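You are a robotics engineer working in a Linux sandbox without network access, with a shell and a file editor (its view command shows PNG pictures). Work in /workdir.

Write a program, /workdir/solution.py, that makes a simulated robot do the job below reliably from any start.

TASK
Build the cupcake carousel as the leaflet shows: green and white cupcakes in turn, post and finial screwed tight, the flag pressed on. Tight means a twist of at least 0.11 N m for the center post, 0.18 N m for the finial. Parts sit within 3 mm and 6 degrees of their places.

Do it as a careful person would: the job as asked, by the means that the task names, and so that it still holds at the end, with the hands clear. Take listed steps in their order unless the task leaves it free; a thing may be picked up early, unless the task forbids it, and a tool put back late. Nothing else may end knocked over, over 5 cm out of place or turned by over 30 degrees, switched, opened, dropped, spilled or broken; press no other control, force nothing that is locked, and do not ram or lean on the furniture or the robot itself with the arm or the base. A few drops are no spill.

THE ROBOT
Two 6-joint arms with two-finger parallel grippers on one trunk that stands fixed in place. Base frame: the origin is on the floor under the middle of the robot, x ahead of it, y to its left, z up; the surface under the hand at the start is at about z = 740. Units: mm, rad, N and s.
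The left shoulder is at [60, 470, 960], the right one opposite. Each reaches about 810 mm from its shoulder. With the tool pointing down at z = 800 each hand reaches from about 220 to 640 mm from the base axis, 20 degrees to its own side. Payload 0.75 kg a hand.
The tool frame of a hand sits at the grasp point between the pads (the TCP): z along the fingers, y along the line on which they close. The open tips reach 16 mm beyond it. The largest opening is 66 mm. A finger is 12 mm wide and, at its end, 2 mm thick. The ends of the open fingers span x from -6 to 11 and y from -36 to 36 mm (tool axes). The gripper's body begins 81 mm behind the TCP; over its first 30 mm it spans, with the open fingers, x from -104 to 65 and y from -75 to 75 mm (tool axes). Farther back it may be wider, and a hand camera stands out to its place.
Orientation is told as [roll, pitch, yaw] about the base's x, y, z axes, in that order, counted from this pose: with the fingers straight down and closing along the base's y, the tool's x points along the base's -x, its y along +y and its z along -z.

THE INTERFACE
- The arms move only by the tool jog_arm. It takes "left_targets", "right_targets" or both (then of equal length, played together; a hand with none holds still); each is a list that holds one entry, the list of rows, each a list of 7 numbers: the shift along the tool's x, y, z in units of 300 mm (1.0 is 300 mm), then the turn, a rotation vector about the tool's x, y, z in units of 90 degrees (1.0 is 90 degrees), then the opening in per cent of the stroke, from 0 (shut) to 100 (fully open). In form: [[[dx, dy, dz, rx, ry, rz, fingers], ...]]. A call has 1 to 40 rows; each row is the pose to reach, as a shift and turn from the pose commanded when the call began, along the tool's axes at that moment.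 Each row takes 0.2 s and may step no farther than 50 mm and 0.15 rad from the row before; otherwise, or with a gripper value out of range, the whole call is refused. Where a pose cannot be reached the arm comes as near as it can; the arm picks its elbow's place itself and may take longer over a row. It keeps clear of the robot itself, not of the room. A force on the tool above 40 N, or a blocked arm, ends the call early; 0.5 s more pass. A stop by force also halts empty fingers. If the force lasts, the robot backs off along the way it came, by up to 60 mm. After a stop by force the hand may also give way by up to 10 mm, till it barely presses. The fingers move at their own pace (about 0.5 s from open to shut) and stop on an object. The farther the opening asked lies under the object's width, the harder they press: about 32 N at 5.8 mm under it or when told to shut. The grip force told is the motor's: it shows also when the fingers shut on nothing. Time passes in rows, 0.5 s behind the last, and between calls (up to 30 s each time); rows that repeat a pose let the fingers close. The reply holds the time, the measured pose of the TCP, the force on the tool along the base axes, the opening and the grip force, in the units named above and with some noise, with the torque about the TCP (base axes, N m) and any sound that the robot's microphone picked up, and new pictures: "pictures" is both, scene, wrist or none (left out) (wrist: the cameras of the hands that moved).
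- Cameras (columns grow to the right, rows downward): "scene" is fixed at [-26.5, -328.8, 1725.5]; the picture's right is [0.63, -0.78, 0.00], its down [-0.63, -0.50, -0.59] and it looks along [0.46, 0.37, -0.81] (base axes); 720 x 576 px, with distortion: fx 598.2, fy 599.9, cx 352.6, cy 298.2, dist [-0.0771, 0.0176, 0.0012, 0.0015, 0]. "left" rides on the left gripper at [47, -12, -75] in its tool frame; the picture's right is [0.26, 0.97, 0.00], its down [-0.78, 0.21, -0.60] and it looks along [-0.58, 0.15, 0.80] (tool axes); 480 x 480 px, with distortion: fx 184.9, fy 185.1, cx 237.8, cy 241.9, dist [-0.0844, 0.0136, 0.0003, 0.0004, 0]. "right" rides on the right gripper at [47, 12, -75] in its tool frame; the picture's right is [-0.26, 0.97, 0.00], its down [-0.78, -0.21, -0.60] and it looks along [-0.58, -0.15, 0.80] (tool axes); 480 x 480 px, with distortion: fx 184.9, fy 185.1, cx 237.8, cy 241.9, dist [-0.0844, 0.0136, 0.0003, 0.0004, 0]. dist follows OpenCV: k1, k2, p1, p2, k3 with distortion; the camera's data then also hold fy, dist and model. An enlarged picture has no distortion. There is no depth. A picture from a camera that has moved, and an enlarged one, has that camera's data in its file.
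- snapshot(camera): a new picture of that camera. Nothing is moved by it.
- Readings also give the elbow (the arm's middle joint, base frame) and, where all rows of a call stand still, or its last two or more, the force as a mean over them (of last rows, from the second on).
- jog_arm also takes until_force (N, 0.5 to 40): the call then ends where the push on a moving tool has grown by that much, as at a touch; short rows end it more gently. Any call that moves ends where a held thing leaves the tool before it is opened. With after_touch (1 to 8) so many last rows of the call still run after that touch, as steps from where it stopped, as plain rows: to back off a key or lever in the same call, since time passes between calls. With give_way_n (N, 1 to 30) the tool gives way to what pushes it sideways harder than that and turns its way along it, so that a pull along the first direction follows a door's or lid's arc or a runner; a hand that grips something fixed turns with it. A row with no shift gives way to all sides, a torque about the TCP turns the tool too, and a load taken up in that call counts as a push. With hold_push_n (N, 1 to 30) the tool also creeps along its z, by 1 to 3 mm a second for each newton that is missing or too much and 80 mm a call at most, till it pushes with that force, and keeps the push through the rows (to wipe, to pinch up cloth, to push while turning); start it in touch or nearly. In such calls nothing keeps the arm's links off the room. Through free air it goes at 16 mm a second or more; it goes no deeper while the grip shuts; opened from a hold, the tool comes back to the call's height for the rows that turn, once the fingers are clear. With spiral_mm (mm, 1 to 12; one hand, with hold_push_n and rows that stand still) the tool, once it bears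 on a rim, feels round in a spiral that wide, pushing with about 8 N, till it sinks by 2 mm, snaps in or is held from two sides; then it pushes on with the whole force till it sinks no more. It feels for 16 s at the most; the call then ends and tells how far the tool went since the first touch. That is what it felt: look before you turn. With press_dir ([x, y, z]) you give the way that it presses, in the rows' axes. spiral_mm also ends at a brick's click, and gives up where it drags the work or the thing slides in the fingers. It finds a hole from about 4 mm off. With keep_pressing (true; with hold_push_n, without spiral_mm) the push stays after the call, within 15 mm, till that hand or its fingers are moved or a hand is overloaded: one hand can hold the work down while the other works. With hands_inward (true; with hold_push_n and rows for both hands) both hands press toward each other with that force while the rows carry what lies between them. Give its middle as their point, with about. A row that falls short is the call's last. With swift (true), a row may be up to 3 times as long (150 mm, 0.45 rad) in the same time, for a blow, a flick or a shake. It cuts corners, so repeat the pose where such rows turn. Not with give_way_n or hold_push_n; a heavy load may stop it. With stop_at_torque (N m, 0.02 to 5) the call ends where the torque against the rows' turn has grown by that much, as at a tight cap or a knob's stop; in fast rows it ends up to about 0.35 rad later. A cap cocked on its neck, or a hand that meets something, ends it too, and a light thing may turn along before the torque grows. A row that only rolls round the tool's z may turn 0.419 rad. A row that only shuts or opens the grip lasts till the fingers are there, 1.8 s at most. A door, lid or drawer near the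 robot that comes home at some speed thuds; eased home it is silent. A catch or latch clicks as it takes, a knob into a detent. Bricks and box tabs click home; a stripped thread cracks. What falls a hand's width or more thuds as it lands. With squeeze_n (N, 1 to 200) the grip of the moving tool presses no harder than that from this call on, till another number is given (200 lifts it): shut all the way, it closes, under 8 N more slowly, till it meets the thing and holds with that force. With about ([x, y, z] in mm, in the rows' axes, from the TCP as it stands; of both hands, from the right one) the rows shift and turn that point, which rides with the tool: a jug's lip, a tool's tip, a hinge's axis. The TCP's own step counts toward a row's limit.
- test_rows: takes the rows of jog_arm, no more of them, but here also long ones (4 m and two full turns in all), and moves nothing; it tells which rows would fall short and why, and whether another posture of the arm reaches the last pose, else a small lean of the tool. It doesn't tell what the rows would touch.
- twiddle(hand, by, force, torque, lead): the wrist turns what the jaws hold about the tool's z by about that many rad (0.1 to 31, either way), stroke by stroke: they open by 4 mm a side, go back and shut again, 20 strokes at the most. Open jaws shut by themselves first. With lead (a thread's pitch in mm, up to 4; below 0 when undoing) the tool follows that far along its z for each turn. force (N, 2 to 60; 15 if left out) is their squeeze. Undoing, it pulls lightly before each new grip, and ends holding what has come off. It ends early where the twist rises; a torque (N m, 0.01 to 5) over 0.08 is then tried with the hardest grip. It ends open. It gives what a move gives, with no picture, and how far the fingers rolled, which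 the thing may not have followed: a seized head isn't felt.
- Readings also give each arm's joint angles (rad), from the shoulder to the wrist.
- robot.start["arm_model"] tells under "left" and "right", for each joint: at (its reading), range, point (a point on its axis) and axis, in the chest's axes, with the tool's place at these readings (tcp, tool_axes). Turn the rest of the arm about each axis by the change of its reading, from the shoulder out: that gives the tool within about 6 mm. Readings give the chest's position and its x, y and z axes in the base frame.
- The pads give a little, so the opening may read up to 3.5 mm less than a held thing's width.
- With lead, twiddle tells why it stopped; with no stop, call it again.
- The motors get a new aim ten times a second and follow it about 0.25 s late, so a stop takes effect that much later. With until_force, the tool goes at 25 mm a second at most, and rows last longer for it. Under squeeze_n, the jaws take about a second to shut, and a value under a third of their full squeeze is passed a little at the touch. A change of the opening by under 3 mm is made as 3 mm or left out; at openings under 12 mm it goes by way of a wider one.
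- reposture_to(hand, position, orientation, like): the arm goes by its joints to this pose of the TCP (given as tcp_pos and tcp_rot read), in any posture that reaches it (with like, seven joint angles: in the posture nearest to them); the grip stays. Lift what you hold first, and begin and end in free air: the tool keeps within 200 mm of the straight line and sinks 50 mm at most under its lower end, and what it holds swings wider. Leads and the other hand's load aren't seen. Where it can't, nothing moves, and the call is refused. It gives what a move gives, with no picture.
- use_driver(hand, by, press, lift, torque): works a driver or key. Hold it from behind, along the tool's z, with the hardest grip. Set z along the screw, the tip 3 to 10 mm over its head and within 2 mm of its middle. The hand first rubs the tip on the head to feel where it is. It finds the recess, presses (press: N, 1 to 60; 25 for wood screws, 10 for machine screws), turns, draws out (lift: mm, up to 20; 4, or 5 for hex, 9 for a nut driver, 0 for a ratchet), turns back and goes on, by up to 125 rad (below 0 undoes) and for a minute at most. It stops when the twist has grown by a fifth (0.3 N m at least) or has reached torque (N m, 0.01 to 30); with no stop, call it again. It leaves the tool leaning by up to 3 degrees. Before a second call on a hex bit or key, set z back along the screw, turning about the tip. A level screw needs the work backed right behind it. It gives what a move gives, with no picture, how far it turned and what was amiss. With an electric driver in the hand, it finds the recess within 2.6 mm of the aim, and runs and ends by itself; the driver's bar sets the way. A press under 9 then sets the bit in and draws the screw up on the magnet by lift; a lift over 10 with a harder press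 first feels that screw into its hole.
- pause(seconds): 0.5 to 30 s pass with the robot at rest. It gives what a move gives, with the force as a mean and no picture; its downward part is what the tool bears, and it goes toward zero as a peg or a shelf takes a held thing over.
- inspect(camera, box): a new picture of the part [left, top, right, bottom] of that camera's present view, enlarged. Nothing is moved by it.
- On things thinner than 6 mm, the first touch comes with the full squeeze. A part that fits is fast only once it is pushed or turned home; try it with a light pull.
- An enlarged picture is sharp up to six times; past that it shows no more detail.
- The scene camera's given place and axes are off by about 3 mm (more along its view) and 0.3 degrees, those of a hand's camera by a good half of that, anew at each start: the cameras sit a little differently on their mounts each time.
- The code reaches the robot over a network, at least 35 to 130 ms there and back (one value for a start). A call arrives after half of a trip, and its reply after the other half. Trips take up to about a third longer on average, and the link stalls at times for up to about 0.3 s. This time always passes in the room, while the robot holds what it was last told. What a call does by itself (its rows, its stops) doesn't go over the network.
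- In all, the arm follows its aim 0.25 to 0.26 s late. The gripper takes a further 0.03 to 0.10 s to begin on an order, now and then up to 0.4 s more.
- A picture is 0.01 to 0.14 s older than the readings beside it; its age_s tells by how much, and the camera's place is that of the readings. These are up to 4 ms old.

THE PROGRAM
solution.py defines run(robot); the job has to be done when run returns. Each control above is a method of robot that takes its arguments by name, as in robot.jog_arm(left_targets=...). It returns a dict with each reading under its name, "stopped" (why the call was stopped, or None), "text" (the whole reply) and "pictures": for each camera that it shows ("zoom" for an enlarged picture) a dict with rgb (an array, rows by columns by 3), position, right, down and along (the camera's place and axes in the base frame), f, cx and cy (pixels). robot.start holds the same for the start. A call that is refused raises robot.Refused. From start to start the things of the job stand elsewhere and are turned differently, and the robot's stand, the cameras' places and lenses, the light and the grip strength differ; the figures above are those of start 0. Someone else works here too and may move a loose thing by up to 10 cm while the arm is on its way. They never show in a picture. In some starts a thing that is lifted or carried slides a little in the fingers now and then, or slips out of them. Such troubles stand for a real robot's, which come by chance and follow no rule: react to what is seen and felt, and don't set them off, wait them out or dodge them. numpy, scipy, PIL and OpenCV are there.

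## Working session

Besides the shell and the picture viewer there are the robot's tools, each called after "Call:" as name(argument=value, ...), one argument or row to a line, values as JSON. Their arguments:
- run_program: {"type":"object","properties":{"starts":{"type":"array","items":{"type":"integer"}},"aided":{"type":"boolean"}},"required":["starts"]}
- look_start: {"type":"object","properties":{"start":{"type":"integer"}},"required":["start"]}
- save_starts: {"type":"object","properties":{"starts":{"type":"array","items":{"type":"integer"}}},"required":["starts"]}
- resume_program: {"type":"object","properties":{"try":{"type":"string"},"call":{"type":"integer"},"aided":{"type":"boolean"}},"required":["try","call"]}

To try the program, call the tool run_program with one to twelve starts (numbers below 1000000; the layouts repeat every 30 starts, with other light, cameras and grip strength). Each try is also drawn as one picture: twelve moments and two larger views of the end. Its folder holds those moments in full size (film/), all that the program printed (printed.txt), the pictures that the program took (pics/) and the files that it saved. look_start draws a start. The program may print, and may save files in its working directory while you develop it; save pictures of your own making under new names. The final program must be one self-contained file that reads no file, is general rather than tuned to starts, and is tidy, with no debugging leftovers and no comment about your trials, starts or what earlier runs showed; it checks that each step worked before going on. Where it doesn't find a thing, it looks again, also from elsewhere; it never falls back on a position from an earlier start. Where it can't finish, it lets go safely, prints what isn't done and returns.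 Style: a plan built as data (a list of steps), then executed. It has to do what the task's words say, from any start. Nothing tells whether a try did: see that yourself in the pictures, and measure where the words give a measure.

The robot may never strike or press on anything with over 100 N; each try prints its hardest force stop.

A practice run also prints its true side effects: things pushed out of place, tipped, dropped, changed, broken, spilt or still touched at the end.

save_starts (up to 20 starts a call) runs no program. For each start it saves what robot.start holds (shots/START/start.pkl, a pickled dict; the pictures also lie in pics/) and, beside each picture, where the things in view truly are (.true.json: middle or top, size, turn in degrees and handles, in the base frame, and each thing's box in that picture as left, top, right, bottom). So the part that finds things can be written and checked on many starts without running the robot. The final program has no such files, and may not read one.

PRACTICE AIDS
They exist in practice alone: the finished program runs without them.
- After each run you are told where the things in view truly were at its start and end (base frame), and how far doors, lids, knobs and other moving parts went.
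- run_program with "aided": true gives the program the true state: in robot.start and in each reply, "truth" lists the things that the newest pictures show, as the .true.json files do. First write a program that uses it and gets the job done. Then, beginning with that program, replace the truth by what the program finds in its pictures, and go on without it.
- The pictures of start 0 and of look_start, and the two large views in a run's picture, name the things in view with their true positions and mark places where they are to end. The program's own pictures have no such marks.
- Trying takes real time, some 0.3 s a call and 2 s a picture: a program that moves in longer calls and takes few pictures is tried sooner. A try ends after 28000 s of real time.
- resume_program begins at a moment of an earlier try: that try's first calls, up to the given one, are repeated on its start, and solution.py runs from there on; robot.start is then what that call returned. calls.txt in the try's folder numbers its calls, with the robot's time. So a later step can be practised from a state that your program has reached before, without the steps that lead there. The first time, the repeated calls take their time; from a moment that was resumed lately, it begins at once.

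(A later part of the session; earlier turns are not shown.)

```bash
cd /workdir && for r in $(ls runs | cut -c1-3 | sort -u); do n=$(ls -d runs/${r}_* | wc -l); s=$(grep -l "slipped out" runs/${r}_*/printed.txt 2>/dev/null | wc -l); b=$(grep -l "is built" runs/${r}_*/printed.txt 2>/dev/null| wc -l); echo "run $r tries $n slips-in $s built $b"; done; grep "slipped out" runs/01[2-6]_*/printed.txt runs/018*/printed.txt; grep -c "40 N" runs/01[2-8]_*/printed.txt | grep -v ":0"; cat dev/x7.py | head -80; ls -la dev/x*.py; cat dev/mock.py | head -60
```

```text
run 002 tries 1 slips-in 0 built 0
run 003 tries 4 slips-in 0 built 0
run 004 tries 3 slips-in 0 built 0
run 005 tries 3 slips-in 0 built 0
run 006 tries 2 slips-in 0 built 0
run 007 tries 3 slips-in 0 built 0
run 008 tries 2 slips-in 0 built 0
run 009 tries 10 slips-in 0 built 0
run 010 tries 8 slips-in 0 built 0
run 011 tries 8 slips-in 0 built 0
run 012 tries 10 slips-in 0 built 0
run 013 tries 12 slips-in 0 built 0
run 014 tries 12 slips-in 0 built 0
run 015 tries 12 slips-in 0 built 0
run 016 tries 12 slips-in 0 built 0
run 017 tries 12 slips-in 0 built 0
run 018 tries 10 slips-in 2 built 9
runs/018_start22/printed.txt:Trying again: the finial slipped out of the fingers.
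runs/018_start26/printed.txt:Trying again: the canopy slipped out of the fingers.
runs/018_start22/printed.txt:4

_run=run
_print=print
def print(*a,**k): _print(*a,**k) if k else note("PRINT",*a)
_binit=Builder.__init__
def _init(s,robot): _binit(s,robot); globals()['ARMS']=s.room.arms; globals()['B']=s
Builder.__init__=_init
def run(robot):
    watchdog(WATCH); robot=Rec(robot)
    try: _run(robot)
    except BaseException: note(_tb.format_exc()); _print('crash')
    _print('steps done',len(B.built),'t',robot.t); note('end')
WATCH=4800
-rw-r--r-- 1 agent agent 1207 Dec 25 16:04 dev/x1.py
-rw-r--r-- 1 agent agent 2934 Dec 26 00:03 dev/x2.py
-rw-r--r-- 1 agent agent 2245 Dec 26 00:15 dev/x3.py
-rw-r--r-- 1 agent agent 2834 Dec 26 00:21 dev/x4.py
-rw-r--r-- 1 agent agent 2716 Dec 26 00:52 dev/x5.py
-rw-r--r-- 1 agent agent 3578 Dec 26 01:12 dev/x6.py
-rw-r--r-- 1 agent agent  431 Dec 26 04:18 dev/x7.py
-rw-r--r-- 1 agent agent   76 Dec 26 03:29 dev/x8.py
-rw-r--r-- 1 agent agent 1628 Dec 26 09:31 dev/x9.py
-rw-r--r-- 1 agent agent 5861 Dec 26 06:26 dev/x_hook.py
-rw-r--r-- 1 agent agent 2572 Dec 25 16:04 dev/x_lib.py
-rw-r--r-- 1 agent agent 2068 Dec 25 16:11 dev/x_lib2.py
-rw-r--r-- 1 agent agent 1946 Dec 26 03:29 dev/x_log.py
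-rw-r--r-- 1 agent agent  292 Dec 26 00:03 dev/x_watch.py
# runs the planner and the motion code on a known layout, with looking switched off
import sys,os,json,glob,pickle,time; sys.path[:0]=[os.environ.get('SOL','/workdir'),'/workdir/dev']
import numpy as np
os.makedirs('/workdir/tmp/w%d'%os.getpid(),exist_ok=True); os.chdir('/workdir/tmp/w%d'%os.getpid())
import solution as S, fake
g=S.__dict__; globals().update({k:v for k,v in g.items() if not k.startswith('__')})
def layout(s):
    decks=pickle.load(open('/workdir/tmp/decks.pkl','rb')); T={}
    for k,p in ((0,(450,153)),(11,(444,100)),(19,(495,0)),(10,(495,160))): decks[k]=frame([*p,756],about(2,30*DEG))
    decks[s][2,3]=760
    for c in('scene','left','right'):
        for t in json.load(open(f'/workdir/shots/{s}/pics/000_{c}.true.json'))['things']: T[t['name'],tuple(t['centre'])]=t
    K={'center post':POST,'mirror drum':DRUM,'twisted pole':POLE,'striped canopy':CANOPY,'finial':FINIAL,'mini cupcake':GREEN_CUPCAKE}; parts=[]; n=0
    for t in T.values():
        k=K.get(t['name'])
        if k is None: continue
        if k is GREEN_CUPCAKE: n+=1; k=(GREEN_CUPCAKE,WHITE_CUPCAKE)[n%2]
        P=frame([*t['centre'][:2],k.stand],about(2,t['yaw']*DEG))
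        if k is FINIAL: P=frame([*t['centre'][:2],t['centre'][2]-754],about(2,t['yaw']*DEG))@lying_poses(k)[9]
        parts.append(Part(k,P))
        if k is POST: parts.append(Part(FLAG,P@frame([140,0,0],about(2,np.pi/2))))
    return decks[s],parts
def shaken(seed):
    # a seen layout with everything moved about, keeping the gaps that the real ones have
    r=np.random.default_rng(seed); deck,parts=layout(seed%20); base=Part(BASE,deck)
    groups=[[p for p in parts if p.kind is POLE],[p for p in parts if p.kind in (POST,FLAG)]]+[[p] for p in parts if p.kind not in (POLE,POST,FLAG)]
    for G in groups:
        for _ in range(30):
            far=60 if G[0].kind.soft or G[0].kind is FINIAL else 25; mid=np.mean([p.pose[:3,3] for p in G],0)*[1,1,0]
            M=frame(mid+[*r.uniform(-far,far,2),0])@spun(r.uniform(-1,1)*(8*DEG if len(G)>1 else np.pi))@frame(-mid)
            new=[Part(p.kind,M@p.pose) for p in G]; rest=[base]+[p for p in parts if p not in G]
            ok=all(p.gap_to([q for q in rest if q.kind is not POLE])>20 and p.gap_to([q for q in rest if q.kind is POLE] or rest)>38 and 270<p.pose[0,3]<765 and p.pose[1,3]<640 for p in new)
            if ok:
                for p,q in zip(G,new): p.ride_on(None,q.pose)
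                break
    return deck,parts
def patch(s):
    deck,parts=layout(s) if s<20 else shaken(s); E=S.Eyes
    def calibrate(e):
        for a in e.arms: e.room.go(a,a.parking)
        b=e.base=Part(BASE,deck); far=heading(deck[:3,3]-e.arms[0].chain.shoulder)-heading(deck[:3,0]); b.ride_on(None,deck@spun(far-wrap(far,BASE.period))); b.done=True
        e.room.parts=[b]+parts; e.note_fixtures(); return []
    def check_seat(e,a,p,st,n=0):
        if p is not a.load and p.kind in (POST,FINIAL) and getattr(p,'strokes',0):
            p.ride_on(p.parent,raised(st.pose@spun(st.spin(p)),max(st.slack-0.5*p.strokes,0.)))
        return .9,.9
    E.calibrate=calibrate; E.survey=lambda e,v=():None; E.check_part=lambda e,a,p,u=False:.9; E.check_grip=lambda e,a:.9; E.check_seat=check_seat
    if not hasattr(S.Hands,'_so'):
        S.Hands._so=S.Hands.shut_on; S.Hands._st=S.Hands.stroke; S.Hands._pr=S.Hands.press
        def shut(h,arm,part,w=None): R.width[arm.side]=(w or part.kind.width)-1.5; return S.Hands._so(h,arm,part,w)
        def stroke(h,arm,part,*a): part.strokes=getattr(part,'strokes',0)+1; S.Hands._st(h,arm,part,*a); return part.strokes>17
        def press(h,arm,f,*e):
            S.Hands._pr(h,arm,f,*e)
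            if max(f)>10: arm.heard+='snap'
        S.Hands.shut_on=shut; S.Hands.stroke=stroke; S.Hands.press=press
for s in map(int,sys.argv[1:]):
    patch(s); R=fake.make(g,s%20); t0=time.time(); S.note('START',s); S.run(R); print(s,'cpu %.0f sim %.0f calls %d'%(time.time()-t0,R.r['time_s'],R.calls),os.getcwd(),flush=True)
```

```bash
cd /workdir && cat dev/x9.py; for r in 012 013 014 015 016; do echo == $r; grep -H "PRINT Trying" runs/${r}_*/note.txt 2>/dev/null | sed 's/runs.//; s/.note.txt//' | cut -c1-170; done; echo; grep -H "PRINT" runs/017_*/note.txt | sed 's/runs.//; s/.note.txt//; s/PRINT//' | grep -v "slipped out\|was stopped: stopped in row .* left the tool" | cut -c1-170; cat dev/fake.py
```

```text
# ---- dev only: own fault injection, to practise the recovery from drops
DROPS={}; CUR=[None]
_follow=Arm.follow; _go=Room.go
def go(self,arm,goal,speed=160.0,alone=False):
    i=CUR[0]
    if arm.load and i in DROPS:
        high=DROPS.pop(i); z0=B.hands.origin.pose[2,3]; corners=None
        for m,t,sc in ((16,0.55,[0.15]),(16,1.0,[0.15,0.3]),(9,2.5,[0.07,0.15,0.3,0.5])):
            corners=self.route(arm,goal,m,t,sc) if corners is None else corners
        if corners is not None:
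            path=arm.paced(corners,speed); up=arm.pose_at(path)[:,2,3]-arm.pose[2,3]+30
            k=min(int(np.argmax(np.r_[up,999]>high)),8,len(path))
            if k: arm.follow(path[:k])
        note('DROP',arm.load.kind.name,'from',arm.load.pose[:3,3].round(),'height %.0f'%(arm.load.pose[2,3]-z0))
        arm.set_fingers(arm.gap+8); arm.set_fingers(0,arm.load.kind.squeeze); arm.settle_aim(); arm.slipped=True
        raise Lost('dropped on purpose')
    return _go(self,arm,goal,speed,alone)
Room.go=go
_carry=Builder.carry_out
def carry_out(self,step):
    CUR[0]=PLAN.index(step)
    try: _carry(self,step)
    except (Trouble,StopIteration) as e:
        note('PRINT FAILED STEP',step.kind.name,e); CUR[0]=None; self.stand_clear(); self.stale=True
        if step.kind in (POST,CANOPY,FINIAL): raise Trouble('dev')
Builder.carry_out=carry_out
_run9=run
def run(robot):
    r=np.random.default_rng(int(abs(robot.start['pictures']['scene']['position'][0])*100))
    for i in [r.choice([0,0,14]),r.choice(range(1,8)),*r.choice(range(8,14),2,False),r.choice([15,16])]: DROPS[int(i)]=r.uniform(25,85)
    _run9(robot)
WATCH=4800
== 012
012_start0:[591 789s r1168 c28] PRINT Trying again: a pose was out of reach.
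012_start1:[346 451s r657 c25] PRINT Trying again: the finial needs another grip.
012_start1:[351 461s r707 c26] PRINT Trying again: the finial needs another grip.
012_start13:[315 437s r596 c27] PRINT Trying again: the canopy does not go into its place.
012_start14:[300 374s r468 c19] PRINT Trying again: the canopy is not where it was.
012_start14:[371 498s r749 c33] PRINT Trying again: the finial needs another grip.
012_start16:[307 438s r586 c32] PRINT Trying again: the left arm has no free way.
012_start16:[310 455s r709 c36] PRINT Trying again: the left arm has no free way.
012_start19:[86 116s r159 c15] PRINT Trying again: the center post does not go into its place.
012_start3:[317 420s r654 c25] PRINT Trying again: the finial is not where it was.
012_start5:[657 842s r1185 c30] PRINT Trying again: the fingers missed the flag.
012_start7:[282 393s r538 c26] PRINT Trying again: the canopy can't be put there as it is held.
012_start7:[283 393s r540 c26] PRINT Trying again: the canopy can't be put there as it is held.
012_start7:[319 440s r604 c29] PRINT Trying again: the canopy does not go into its place.
012_start9:[628 824s r1222 c29] PRINT Trying again: the fingers missed the flag.
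012_start9:[661 897s r1328 c62] PRINT Trying again: the flag is not where it was.
012_start9:[692 970s r1439 c93] PRINT Trying again: the flag is not where it was.
== 013
013_start12:[467 637s r1083 c41] PRINT Trying again: the green cupcake does not go into its place.
013_start12:[484 649s r1107 c42] PRINT Trying again: the green cupcake does not go into its place.
013_start12:[731 961s r1579 c72] PRINT Trying again: the pole does not go into its place.
013_start2:[431 652s r1376 c44] PRINT Trying again: no hand can bring a white cupcake to its place.
013_start31:[394 576s r1244 c33] PRINT Trying again: the white cupcake is not where it was.
013_start31:[474 714s r1432 c47] PRINT Trying again: no hand can bring a green cupcake to its place.
013_start33:[659 887s r1816 c64] PRINT Trying again: the canopy does not go into its place.
013_start33:[735 960s r1960 c71] PRINT Trying again: the finial is not where it was.
013_start33:[983 1370s r2682 c89] PRINT Trying again: the flag is not home.
013_start35:[390 559s r1313 c38] PRINT Trying again: no hand can bring a green cupcake to its place.
013_start39:[421 627s r1035 c46] PRINT Trying again: the green cupcake does not go into its place.
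013_start39:[484 713s r1170 c61] PRINT Trying again: the pole is not where it was.
013_start39:[656 945s r1496 c86] PRINT Trying again: the pole is not where it was.
013_start4:[142 172s r495 c25] PRINT Trying again: the center post does not go into its place.
013_start4:[377 516s r924 c40] PRINT Trying again: the green cupcake does not go into its place.
013_start4:[435 571s r1024 c47] PRINT Trying again: the white cupcake is not where it was.
013_start4:[591 799s r1341 c70] PRINT Trying again: the white cupcake does not go into its place.
013_start41:[397 545s r1315 c37] PRINT Trying again: the green cupcake does not go into its place.
013_start41:[412 555s r1337 c38] PRINT Trying again: the green cupcake does not go into its place.
013_start44:[410 574s r1289 c35] PRINT Trying again: the green cupcake is not where it was.
013_start44:[745 1058s r1998 c86] PRINT Trying again: the canopy can't be put there as it is held.
013_start44:[746 1058s r2000 c86] PRINT Trying again: the canopy can't be put there as it is held.
013_start44:[1049 1569s r2858 c115] PRINT Trying again: the flag does not go into its place.
013_start44:[1076 1600s r2927 c123] PRINT Trying again: the flag does not go into its place.
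013_start44:[1087 1622s r2952 c125] PRINT Trying again: the flag is not where it was.
013_start48:[435 637s r1409 c42] PRINT Trying again: the green cupcake does not go into its place.
013_start48:[452 650s r1441 c44] PRINT Trying again: the green cupcake does not go into its place.
013_start48:[516 739s r1568 c49] PRINT Trying again: the green cupcake does not go into its place.
013_start8:[354 532s r1226 c34] PRINT Trying again: the white cupcake does not go into its place.
013_start8:[368 541s r1246 c35] PRINT Trying again: the white cupcake does not go into its place.
013_start8:[1004 1416s r2623 c80] PRINT Trying again: the flag does not go into its place.
== 014
014_start30:[222 345s r356 c27] PRINT Trying again: the right arm was stopped: stopped in row 6 (right hand): the held thing left the tool; the commanded pose is now the 
014_start30:[222 345s r356 c27] PRINT Trying again: the drum slipped out of the fingers.
014_start30:[334 547s r579 c55] PRINT Trying again: the white cupcake does not go into its place.
014_start30:[357 574s r623 c62] PRINT Trying again: the white cupcake does not go into its place.
014_start30:[394 635s r690 c69] PRINT Trying again: the white cupcake does not go into its place.
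014_start32:[387 605s r672 c59] PRINT Trying again: the green cupcake does not go into its place.
014_start32:[429 650s r735 c68] PRINT Trying again: no hand can bring a white cupcake to its place.
014_start33:[648 939s r1129 c99] PRINT Trying again: the finial is not where it was.
014_start34:[329 516s r578 c47] PRINT Trying again: the white cupcake is not where it was.
014_start34:[404 650s r719 c65] PRINT Trying again: the green cupcake is not home.
014_start34:[431 691s r770 c69] PRINT Trying again: the green cupcake does not go into its place.
014_start34:[466 739s r833 c75] PRINT Trying again: the green cupcake is not home.
014_start37:[336 546s r629 c58] PRINT Trying again: the green cupcake is not where it was.
014_start37:[430 688s r802 c80] PRINT Trying again: the white cupcake does not go into its place.
014_start37:[620 933s r1157 c114] PRINT Trying again: the canopy can't be put there as it is held.
014_start37:[621 933s r1160 c114] PRINT Trying again: the canopy can't be put there as it is held.
014_start42:[613 899s r1080 c91] PRINT Trying again: the pole does not go into its place.
014_start42:[700 995s r1223 c102] PRINT Trying again: the canopy is not where it was.
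014_start43:[266 412s r460 c34] PRINT Trying again: the green cupcake is not where it was.
014_start44:[291 432s r462 c31] PRINT Trying again: the green cupcake does not go into its place.
014_start44:[303 442s r481 c34] PRINT Trying again: the green cupcake does not go into its place.
014_start44:[339 503s r553 c43] PRINT Trying again: the green cupcake is not home.
014_start44:[745 1089s r1265 c111] PRINT Trying again: the canopy does not go into its place.
014_start44:[746 1089s r1266 c111] PRINT Trying again: the canopy can't be put there as it is held.
014_start46:[248 402s r423 c27] PRINT Trying again: the drum does not go into its place.
014_start49:[314 469s r483 c31] PRINT Trying again: the green cupcake does not go into its place.
014_start49:[327 479s r500 c33] PRINT Trying again: the green cupcake does not go into its place.
014_start49:[464 697s r754 c62] PRINT Trying again: no hand can bring a green cupcake to its place.
== 015
015_start47:[391 649s r785 c55] PRINT Trying again: the white cupcake is not where it was.
015_start60:[369 556s r710 c52] PRINT Trying again: the white cupcake is not where it was.
015_start61:[416 610s r758 c55] PRINT Trying again: no hand can bring a green cupcake to its place.
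015_start61:[511 776s r1002 c93] PRINT Trying again: the pole is not where it was.
015_start63:[621 898s r1136 c95] PRINT Trying again: the finial is not where it was.
015_start65:[374 591s r734 c57] PRINT Trying again: no hand can bring a green cupcake to its place.
015_start67:[367 608s r715 c58] PRINT Trying again: the green cupcake is not where it was.
015_start67:[633 1004s r1232 c110] PRINT Trying again: the right arm was stopped: stopped in row 8 (right hand): the held thing left the tool; the commanded pose is now t
015_start67:[633 1004s r1232 c110] PRINT Trying again: the canopy slipped out of the fingers.
015_start69:[600 879s r1092 c81] PRINT Trying again: the canopy is not where it was.
015_start78:[570 853s r1076 c88] PRINT Trying again: the pole does not go into its place.
== 016
016_start102:[98 176s r247 c40] PRINT Trying again: dropped on purpose.
016_start102:[98 176s r247 c40] PRINT Trying again: the center post slipped out of the fingers.
016_start102:[154 309s r428 c88] PRINT Trying again: the center post is not where it was.
016_start102:[184 396s r591 c126] PRINT Trying again: the center post is not where it was.
016_start102:[214 478s r738 c159] PRINT Trying again: the center post is not where it was.
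016_start102:[269 638s r1014 c223] PRINT Trying again: the center post is not where it was.
016_start102:[299 732s r1152 c264] PRINT Trying again: the center post is not where it was.
016_start102:[329 814s r1272 c299] PRINT Trying again: the center post is not where it was.
016_start102:[359 906s r1411 c340] PRINT Trying again: the center post is not where it was.
016_start102:[414 1056s r1583 c398] PRINT Trying again: the center post is not where it was.
016_start103:[120 253s r377 c74] PRINT Trying again: dropped on purpose.
016_start103:[120 253s r377 c74] PRINT Trying again: the center post slipped out of the fingers.
016_start103:[170 392s r605 c128] PRINT Trying again: no hand can bring a center post to its place.
016_start103:[473 970s r1304 c218] PRINT Trying again: the white cupcake is not where it was.
016_start103:[533 1091s r1430 c239] PRINT Trying again: dropped on purpose.
016_start103:[533 1091s r1430 c239] PRINT Trying again: the white cupcake slipped out of the fingers.
016_start103:[642 1293s r1627 c267] PRINT Trying again: dropped on purpose.
016_start103:[642 1293s r1627 c267] PRINT Trying again: the white cupcake slipped out of the fingers.
016_start103:[698 1413s r1746 c300] PRINT Trying again: the white cupcake is not where it was.
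016_start103:[839 1638s r1982 c331] PRINT Trying again: dropped on purpose.
016_start103:[839 1638s r1982 c331] PRINT Trying again: the pole slipped out of the fingers.
016_start103:[917 1772s r2132 c355] PRINT Trying again: the pole is not where it was.
016_start103:[1032 1999s r2356 c394] PRINT Trying again: dropped on purpose.
016_start103:[1032 1999s r2356 c394] PRINT Trying again: the finial slipped out of the fingers.
016_start103:[1089 2122s r2455 c408] PRINT Trying again: the fingers missed the finial.
016_start103:[1125 2191s r2504 c413] PRINT Trying again: the fingers missed the finial.
016_start103:[1162 2260s r2561 c419] PRINT Trying again: the fingers missed the finial.
016_start103:[1192 2323s r2612 c426] PRINT Trying again: the fingers missed the finial.
016_start103:[1222 2392s r2669 c433] PRINT Trying again: the fingers missed the finial.
016_start103:[1252 2458s r2721 c438] PRINT Trying again: the fingers missed the finial.
016_start103:[1276 2512s r2768 c443] PRINT Trying again: the finial needs another grip.
016_start103:[1286 2533s r2784 c444] PRINT Trying again: the fingers missed the finial.
016_start106:[243 375s r402 c32] PRINT Trying again: dropped on purpose.
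016_start106:[243 375s r402 c32] PRINT Trying again: the drum slipped out of the fingers.
016_start106:[343 555s r621 c58] PRINT Trying again: dropped on purpose.
016_start106:[343 555s r621 c58] PRINT Trying again: the white cupcake slipped out of the fingers.
016_start106:[448 748s r854 c85] PRINT Trying again: dropped on purpose.
016_start106:[448 748s r854 c85] PRINT Trying again: the green cupcake slipped out of the fingers.
016_start106:[580 968s r1125 c120] PRINT Trying again: dropped on purpose.
016_start106:[580 968s r1125 c120] PRINT Trying again: the pole slipped out of the fingers.
016_start106:[724 1172s r1384 c153] PRINT Trying again: no hand can bring a pole to its place.
016_start106:[748 1232s r1452 c168] PRINT Trying again: no hand can bring a pole to its place.
016_start106:[772 1292s r1507 c180] PRINT Trying again: no hand can bring a pole to its place.
016_start106:[796 1349s r1558 c191] PRINT Trying again: no hand can bring a pole to its place.
016_start106:[830 1424s r1625 c204] PRINT Trying again: the hand does not get to the pole.
016_start106:[855 1479s r1676 c216] PRINT Trying again: no hand can bring a pole to its place.
016_start106:[879 1532s r1727 c227] PRINT Trying again: no hand can bring a pole to its place.
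016_start106:[903 1595s r1792 c243] PRINT Trying again: no hand can bring a pole to its place.
016_start106:[927 1653s r1845 c254] PRINT Trying again: no hand can bring a pole to its place.
016_start106:[951 1718s r1909 c272] PRINT Trying again: no hand can bring a pole to its place.
016_start106:[989 1770s r1974 c279] PRINT Trying again: no hand can bring a finial to its place.
016_start106:[1211 2201s r2462 c312] PRINT Trying again: dropped on purpose.
016_start106:[1211 2201s r2462 c312] PRINT Trying again: the flag slipped out of the fingers.
016_start106:[1235 2257s r2514 c327] PRINT Trying again: the flag is not where it was.
016_start106:[1266 2348s r2625 c376] PRINT Trying again: the flag is not where it was.
016_start106:[1296 2443s r2730 c418] PRINT Trying again: the flag is not where it was.
016_start106:[1339 2536s r2828 c436] PRINT Trying again: the flag does not go into its place.
016_start106:[1344 2556s r2855 c439] PRINT Trying again: the right arm was stopped: stopped in row 15 (right hand): the force on the tool passed its limit at 46 N (the re
< truncated lines 184-314 >
...an bring a pole to its place.
016_start98:[1097 1935s r2138 c273] PRINT Trying again: no hand can bring a pole to its place.
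016_start98:[1118 1982s r2183 c281] PRINT Trying again: no hand can bring a pole to its place.
016_start98:[1139 2030s r2225 c290] PRINT Trying again: no hand can bring a pole to its place.
016_start98:[1141 2040s r2232 c292] PRINT Trying again: no hand can bring a pole to its place.
016_start98:[1162 2080s r2270 c301] PRINT Trying again: no hand can bring a pole to its place.
016_start98:[1185 2140s r2316 c309] PRINT Trying again: the pole needs another grip.
016_start98:[1185 2140s r2318 c311] PRINT Trying again: no hand can bring a pole to its place.
016_start98:[1207 2186s r2358 c320] PRINT Trying again: no hand can bring a pole to its place.
016_start98:[1228 2234s r2400 c329] PRINT Trying again: no hand can bring a pole to its place.
016_start98:[1249 2280s r2437 c336] PRINT Trying again: no hand can bring a pole to its place.
016_start98:[1270 2323s r2474 c344] PRINT Trying again: no hand can bring a pole to its place.
016_start98:[1291 2370s r2512 c352] PRINT Trying again: no hand can bring a pole to its place.
016_start98:[1312 2414s r2554 c361] PRINT Trying again: no hand can bring a pole to its place.
016_start98:[1331 2470s r2601 c368] PRINT Trying again: the canopy can't be put there as it is held.
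016_start98:[1344 2489s r2629 c375] PRINT Trying again: the canopy can't be put there as it is held.
016_start98:[1425 2618s r2769 c388] PRINT Trying again: dropped on purpose.
016_start98:[1425 2618s r2769 c388] PRINT Trying again: the finial slipped out of the fingers.
016_start99:[226 343s r341 c24] PRINT Trying again: dropped on purpose.
016_start99:[226 343s r341 c24] PRINT Trying again: the drum slipped out of the fingers.
016_start99:[428 660s r738 c65] PRINT Trying again: dropped on purpose.
016_start99:[428 660s r738 c65] PRINT Trying again: the green cupcake slipped out of the fingers.
016_start99:[490 781s r876 c79] PRINT Trying again: dropped on purpose.
016_start99:[490 781s r876 c79] PRINT Trying again: the white cupcake slipped out of the fingers.
016_start99:[695 1040s r1216 c108] PRINT Trying again: the hand does not get to the pole.
016_start99:[733 1112s r1293 c117] PRINT Trying again: dropped on purpose.
016_start99:[733 1112s r1293 c117] PRINT Trying again: the pole slipped out of the fingers.
016_start99:[1048 1608s r1907 c148] PRINT Trying again: dropped on purpose.
016_start99:[1048 1608s r1907 c148] PRINT Trying again: the flag slipped out of the fingers.

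017_start121:[419 593s r995 c56]  Trying again: no hand can bring a green cupcake to its place.
017_start121:[491 729s r1245 c77]  Trying again: dropped on purpose.
017_start121:[618 912s r1631 c106]  Trying again: dropped on purpose.
017_start121:[790 1161s r2154 c145]  Trying again: dropped on purpose.
017_start121:[882 1346s r2481 c201]  Trying again: no pole is in sight.
017_start121:[942 1504s r2757 c257]  Trying again: the pole needs another grip.
017_start121:[998 1581s r2920 c266]  Trying again: dropped on purpose.
017_start121:[1066 1694s r3117 c284]  Trying again: dropped on purpose.
017_start121:[1416 2201s r4149 c305]  The carousel is built.
017_start122:[74 125s r212 c26]  Trying again: dropped on purpose.
017_start122:[416 721s r1199 c82]  Trying again: dropped on purpose.
017_start122:[462 804s r1369 c102]  Trying again: no hand can bring a white cupcake to its place.
017_start122:[533 940s r1624 c125]  Trying again: dropped on purpose.
017_start122:[677 1179s r2103 c163]  Trying again: dropped on purpose.
017_start122:[732 1292s r2302 c188]  Trying again: the pole does not go into its place.
017_start122:[752 1306s r2340 c190]  Trying again: the pole does not go into its place.
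017_start122:[843 1431s r2569 c202]  Trying again: no hand can bring a pole to its place.
017_start122:[1150 1954s r3614 c238]  Trying again: dropped on purpose.
017_start122:[1229 2080s r3833 c249]  The carousel is built.
017_start124:[75 130s r210 c26]  Trying again: dropped on purpose.
017_start124:[374 603s r972 c63]  Trying again: dropped on purpose.
017_start124:[431 768s r1336 c179]  Trying again: the white cupcake is not where it was.
017_start124:[564 1054s r1967 c314]  Trying again: dropped on purpose.
017_start124:[665 1226s r2255 c347]  Trying again: dropped on purpose.
017_start124:[847 1563s r2824 c418]  Trying again: no pole is in sight.
017_start124:[900 1714s r3050 c466]  Trying again: no pole is in sight.
017_start124:[952 1855s r3259 c507]  Trying again: no pole is in sight.
017_start124:[1004 1998s r3457 c549]  Trying again: no pole is in sight.
017_start124:[1056 2138s r3651 c588]  Trying again: no pole is in sight.
017_start124:[1108 2286s r3869 c635]  Trying again: no pole is in sight.
017_start124:[1160 2420s r4043 c675]  Trying again: no pole is in sight.
017_start124:[1212 2556s r4228 c716]  Trying again: no pole is in sight.
017_start124:[1264 2701s r4421 c760]  Trying again: no pole is in sight.
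017_start124:[1316 2836s r4598 c800]  Trying again: no pole is in sight.
017_start124:[1316 2836s r4598 c800]  FAILED STEP pole no pole is in sight
017_start124:[1366 2919s r4715 c805]  Trying again: dropped on purpose.
017_start125:[73 114s r195 c18]  Trying again: dropped on purpose.
017_start125:[299 496s r829 c53]  Trying again: dropped on purpose.
017_start125:[443 746s r1288 c92]  Trying again: no hand can bring a green cupcake to its place.
017_start125:[565 936s r1666 c115]  Trying again: dropped on purpose.
017_start125:[658 1080s r1944 c138]  Trying again: dropped on purpose.
017_start125:[1044 1648s r3176 c181]  Trying again: dropped on purpose.
017_start125:[1101 1799s r3460 c269]  Trying again: no hand can bring a flag to its place.
017_start125:[1156 1955s r3732 c360]  Trying again: no hand can bring a flag to its place.
017_start125:[1263 2140s r4079 c401]  The carousel is built.
017_start126:[75 125s r200 c19]  Trying again: dropped on purpose.
017_start126:[129 275s r490 c100]  Trying again: no center post is in sight.
017_start126:[181 427s r753 c179]  Trying again: no center post is in sight.
017_start126:[233 569s r983 c225]  Trying again: no center post is in sight.
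017_start126:[285 715s r1279 c307]  Trying again: no center post is in sight.
017_start126:[337 863s r1565 c378]  Trying again: no center post is in sight.
017_start126:[389 1013s r1824 c429]  Trying again: no center post is in sight.
017_start126:[441 1169s r2130 c512]  Trying again: no center post is in sight.
017_start126:[493 1318s r2396 c599]  Trying again: no center post is in sight.
017_start126:[493 1318s r2396 c599]  FAILED STEP center post no center post is in sight
017_start126:[495 1322s r2401 c599]  Giving up: dev.
017_start126:[497 1324s r2404 c599]  Not done: center post, drum, green cupcake, white cupcake, white cupcake, green cupcake, green cupcake, white cupcake, pole, pole, po
017_start128:[75 124s r206 c26]  Trying again: dropped on purpose.
017_start128:[428 703s r1140 c87]  Trying again: dropped on purpose.
017_start128:[661 1046s r1806 c131]  Trying again: dropped on purpose.
017_start128:[774 1240s r2157 c168]  Trying again: dropped on purpose.
017_start128:[800 1306s r2255 c185]  Trying again: no hand can bring a pole to its place.
017_start128:[824 1366s r2347 c203]  Trying again: no hand can bring a pole to its place.
017_start128:[848 1428s r2444 c220]  Trying again: no hand can bring a pole to its place.
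017_start128:[872 1489s r2548 c237]  Trying again: no hand can bring a pole to its place.
017_start128:[896 1548s r2642 c254]  Trying again: no hand can bring a pole to its place.
017_start128:[920 1603s r2729 c268]  Trying again: no hand can bring a pole to its place.
017_start128:[944 1662s r2820 c288]  Trying again: no hand can bring a pole to its place.
017_start128:[968 1727s r2927 c309]  Trying again: no hand can bring a pole to its place.
017_start128:[968 1727s r2927 c309]  FAILED STEP pole no hand can bring a pole to its place
017_start128:[1053 1899s r3200 c332]  Trying again: dropped on purpose.
017_start128:[1395 2435s r4174 c358]  Not done: pole.
017_start130:[75 119s r205 c19]  Trying again: dropped on purpose.
017_start130:[338 574s r897 c72]  Trying again: dropped on purpose.
017_start130:[363 641s r1015 c91]  Trying again: the white cupcake is not where it was.
017_start130:[555 953s r1626 c138]  Trying again: dropped on purpose.
017_start130:[678 1125s r1976 c167]  Trying again: dropped on purpose.
017_start130:[1007 1680s r3082 c207]  Trying again: dropped on purpose.
017_start130:[1084 1821s r3321 c235]  The carousel is built.
017_start132:[76 132s r213 c26]  Trying again: dropped on purpose.
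017_start132:[130 269s r424 c66]  Trying again: no center post is in sight.
017_start132:[182 416s r634 c112]  Trying again: no center post is in sight.
017_start132:[234 558s r841 c153]  Trying again: no center post is in sight.
017_start132:[286 707s r1067 c200]  Trying again: no center post is in sight.
017_start132:[338 850s r1311 c246]  Trying again: no center post is in sight.
017_start132:[390 1001s r1565 c295]  Trying again: no center post is in sight.
017_start132:[442 1150s r1824 c347]  Trying again: no center post is in sight.
017_start132:[494 1299s r2080 c395]  Trying again: no center post is in sight.
017_start132:[494 1299s r2080 c395]  FAILED STEP center post no center post is in sight
017_start132:[496 1304s r2086 c395]  Giving up: dev.
017_start132:[498 1306s r2088 c395]  Not done: center post, drum, green cupcake, white cupcake, white cupcake, green cupcake, green cupcake, white cupcake, pole, pole, po
017_start133:[73 124s r201 c26]  Trying again: dropped on purpose.
017_start133:[373 685s r1101 c131]  Trying again: dropped on purpose.
017_start133:[430 846s r1460 c250]  Trying again: the white cupcake is not where it was.
017_start133:[508 1035s r1921 c383]  Trying again: the green cupcake is not where it was.
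017_start133:[642 1283s r2358 c429]  Trying again: dropped on purpose.
017_start133:[776 1512s r2767 c475]  Trying again: dropped on purpose.
017_start133:[911 1744s r3149 c513]  Trying again: dropped on purpose.
017_start133:[1181 2207s r4060 c536]  The carousel is built.
017_start136:[75 125s r201 c20]  Trying again: dropped on purpose.
017_start136:[263 448s r691 c42]  Trying again: dropped on purpose.
017_start136:[507 853s r1414 c87]  Trying again: dropped on purpose.
017_start136:[642 1066s r1789 c116]  Trying again: dropped on purpose.
017_start136:[828 1356s r2330 c161]  Trying again: dropped on purpose.
017_start136:[1123 1847s r3290 c190]  The carousel is built.
017_start137:[261 414s r638 c36]  Trying again: dropped on purpose.
017_start137:[556 877s r1446 c84]  Trying again: dropped on purpose.
017_start137:[664 1050s r1749 c105]  Trying again: dropped on purpose.
017_start137:[730 1178s r1986 c125]  Trying again: dropped on purpose.
017_start137:[1061 1732s r3094 c167]  Trying again: dropped on purpose.
017_start137:[1138 1867s r3321 c193]  The carousel is built.
017_start139:[319 470s r724 c37]  Trying again: the white cupcake is not where it was.
017_start139:[440 672s r1059 c68]  Trying again: no hand can bring a green cupcake to its place.
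017_start139:[512 801s r1281 c86]  Trying again: dropped on purpose.
017_start139:[575 915s r1493 c107]  Trying again: dropped on purpose.
017_start139:[794 1213s r2081 c146]  Trying again: no hand can bring a pole to its place.
017_start139:[818 1261s r2151 c157]  Trying again: no hand can bring a pole to its place.
017_start139:[852 1345s r2278 c183]  Trying again: the hand does not get to the pole.
017_start139:[887 1408s r2371 c194]  Trying again: the hand does not get to the pole.
017_start139:[922 1475s r2465 c207]  Trying again: the hand does not get to the pole.
017_start139:[957 1544s r2568 c219]  Trying again: the hand does not get to the pole.
017_start139:[992 1609s r2670 c230]  Trying again: the hand does not get to the pole.
017_start139:[1017 1663s r2755 c240]  Trying again: no hand can bring a pole to its place.
017_start139:[1051 1728s r2847 c251]  Trying again: the hand does not get to the pole.
017_start139:[1086 1799s r2942 c262]  Trying again: the hand does not get to the pole.
017_start139:[1086 1799s r2942 c262]  FAILED STEP pole the hand does not get to the pole
017_start139:[1102 1828s r2982 c263]  Trying again: dropped on purpose.
017_start139:[1148 1912s r3112 c274]  Trying again: the canopy does not go into its place.
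017_start139:[1209 1990s r3278 c283]  Trying again: dropped on purpose.
017_start139:[1538 2516s r4263 c308]  Not done: pole.
# a kinematic stand-in for the robot, to catch slips of the pen before a real run
import pickle, numpy as np
def make(g,s):
    start=pickle.load(open(f'/workdir/shots/{s}/start.pkl','rb'))
    class Fake:
        class Refused(Exception): pass
        def __init__(f):
            f.start=start; f.r={k:v for k,v in start.items() if k not in('pictures','arm_model')}; f.r['stopped']=None; f.r['text']=''
            f.T={h:g['frame'](start[h+'_tcp_pos'],g['Rotation'].from_euler('xyz',start[h+'_tcp_rot']).as_matrix()@g['TOOL_DOWN']) for h in('left','right')}
            f.m={h:g['inverse'](f.T[h])@g['told_pose'](start['pictures'][h]) for h in f.T}; f.arm={}; f.P=dict(f.T); f.calls=0; f.pics=0; f.width={}
        def upd(f,h):
            a=g['ARMS'][h=='right']; q=a.chain.solve(f.T[h]); sg=a.sag(q+a.sag(q,a.push),a.push); q2=q+sg; fr=g['FRICTION']+.4*abs(sg)
            old=a.chain.solve(f.P[h]); q2=np.clip(old,q2-fr,q2+fr); P=f.P[h]=a.chain.pose(q2)
            f.r[h+'_tcp_pos']=P[:3,3].tolist(); f.r[h+'_tcp_rot']=g['Rotation'].from_matrix(P[:3,:3]@g['TOOL_DOWN']).as_euler('xyz').tolist(); f.calls+=1
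            return dict(f.r)
        def reposture_to(f,hand,position,orientation,like=None):
            f.T[hand]=g['frame'](position,g['Rotation'].from_euler('xyz',orientation).as_matrix()@g['TOOL_DOWN']); return f.upd(hand)
        def jog_arm(f,pictures=None,**kw):
            for h in f.T:
                if h+'_targets' in kw:
                    rows=np.array(kw[h+'_targets'][0]); assert len(rows)<=40 and np.isfinite(rows).all()
                    T0=f.T[h]
                    for row in rows[-8:]: f.T[h]=T0@g['nudge'](row[:6]*np.repeat([300,np.pi/2],3)); f.upd(h); f.calls-=1
                    f.r[h+'_finger_gap']=rows[-1,6]*.66 or f.width[h]; f.r['time_s']+=.2*len(rows)+.6; r=f.upd(h)
            return r
        def pause(f,seconds): f.r['time_s']+=seconds; return dict(f.r)
        def pic(f,c):
            p=dict(start['pictures'][c]); f.pics+=1
            if c in f.T: T=f.P[c]@f.m[c]; p.update(position=T[:3,3],right=T[:3,0],down=T[:3,1],along=T[:3,2])
            return p
        def snapshot(f,camera): return dict(pictures={camera:f.pic(camera)})
        def inspect(f,camera,box): return dict(pictures={'zoom':f.pic(camera)})
    return Fake()
```

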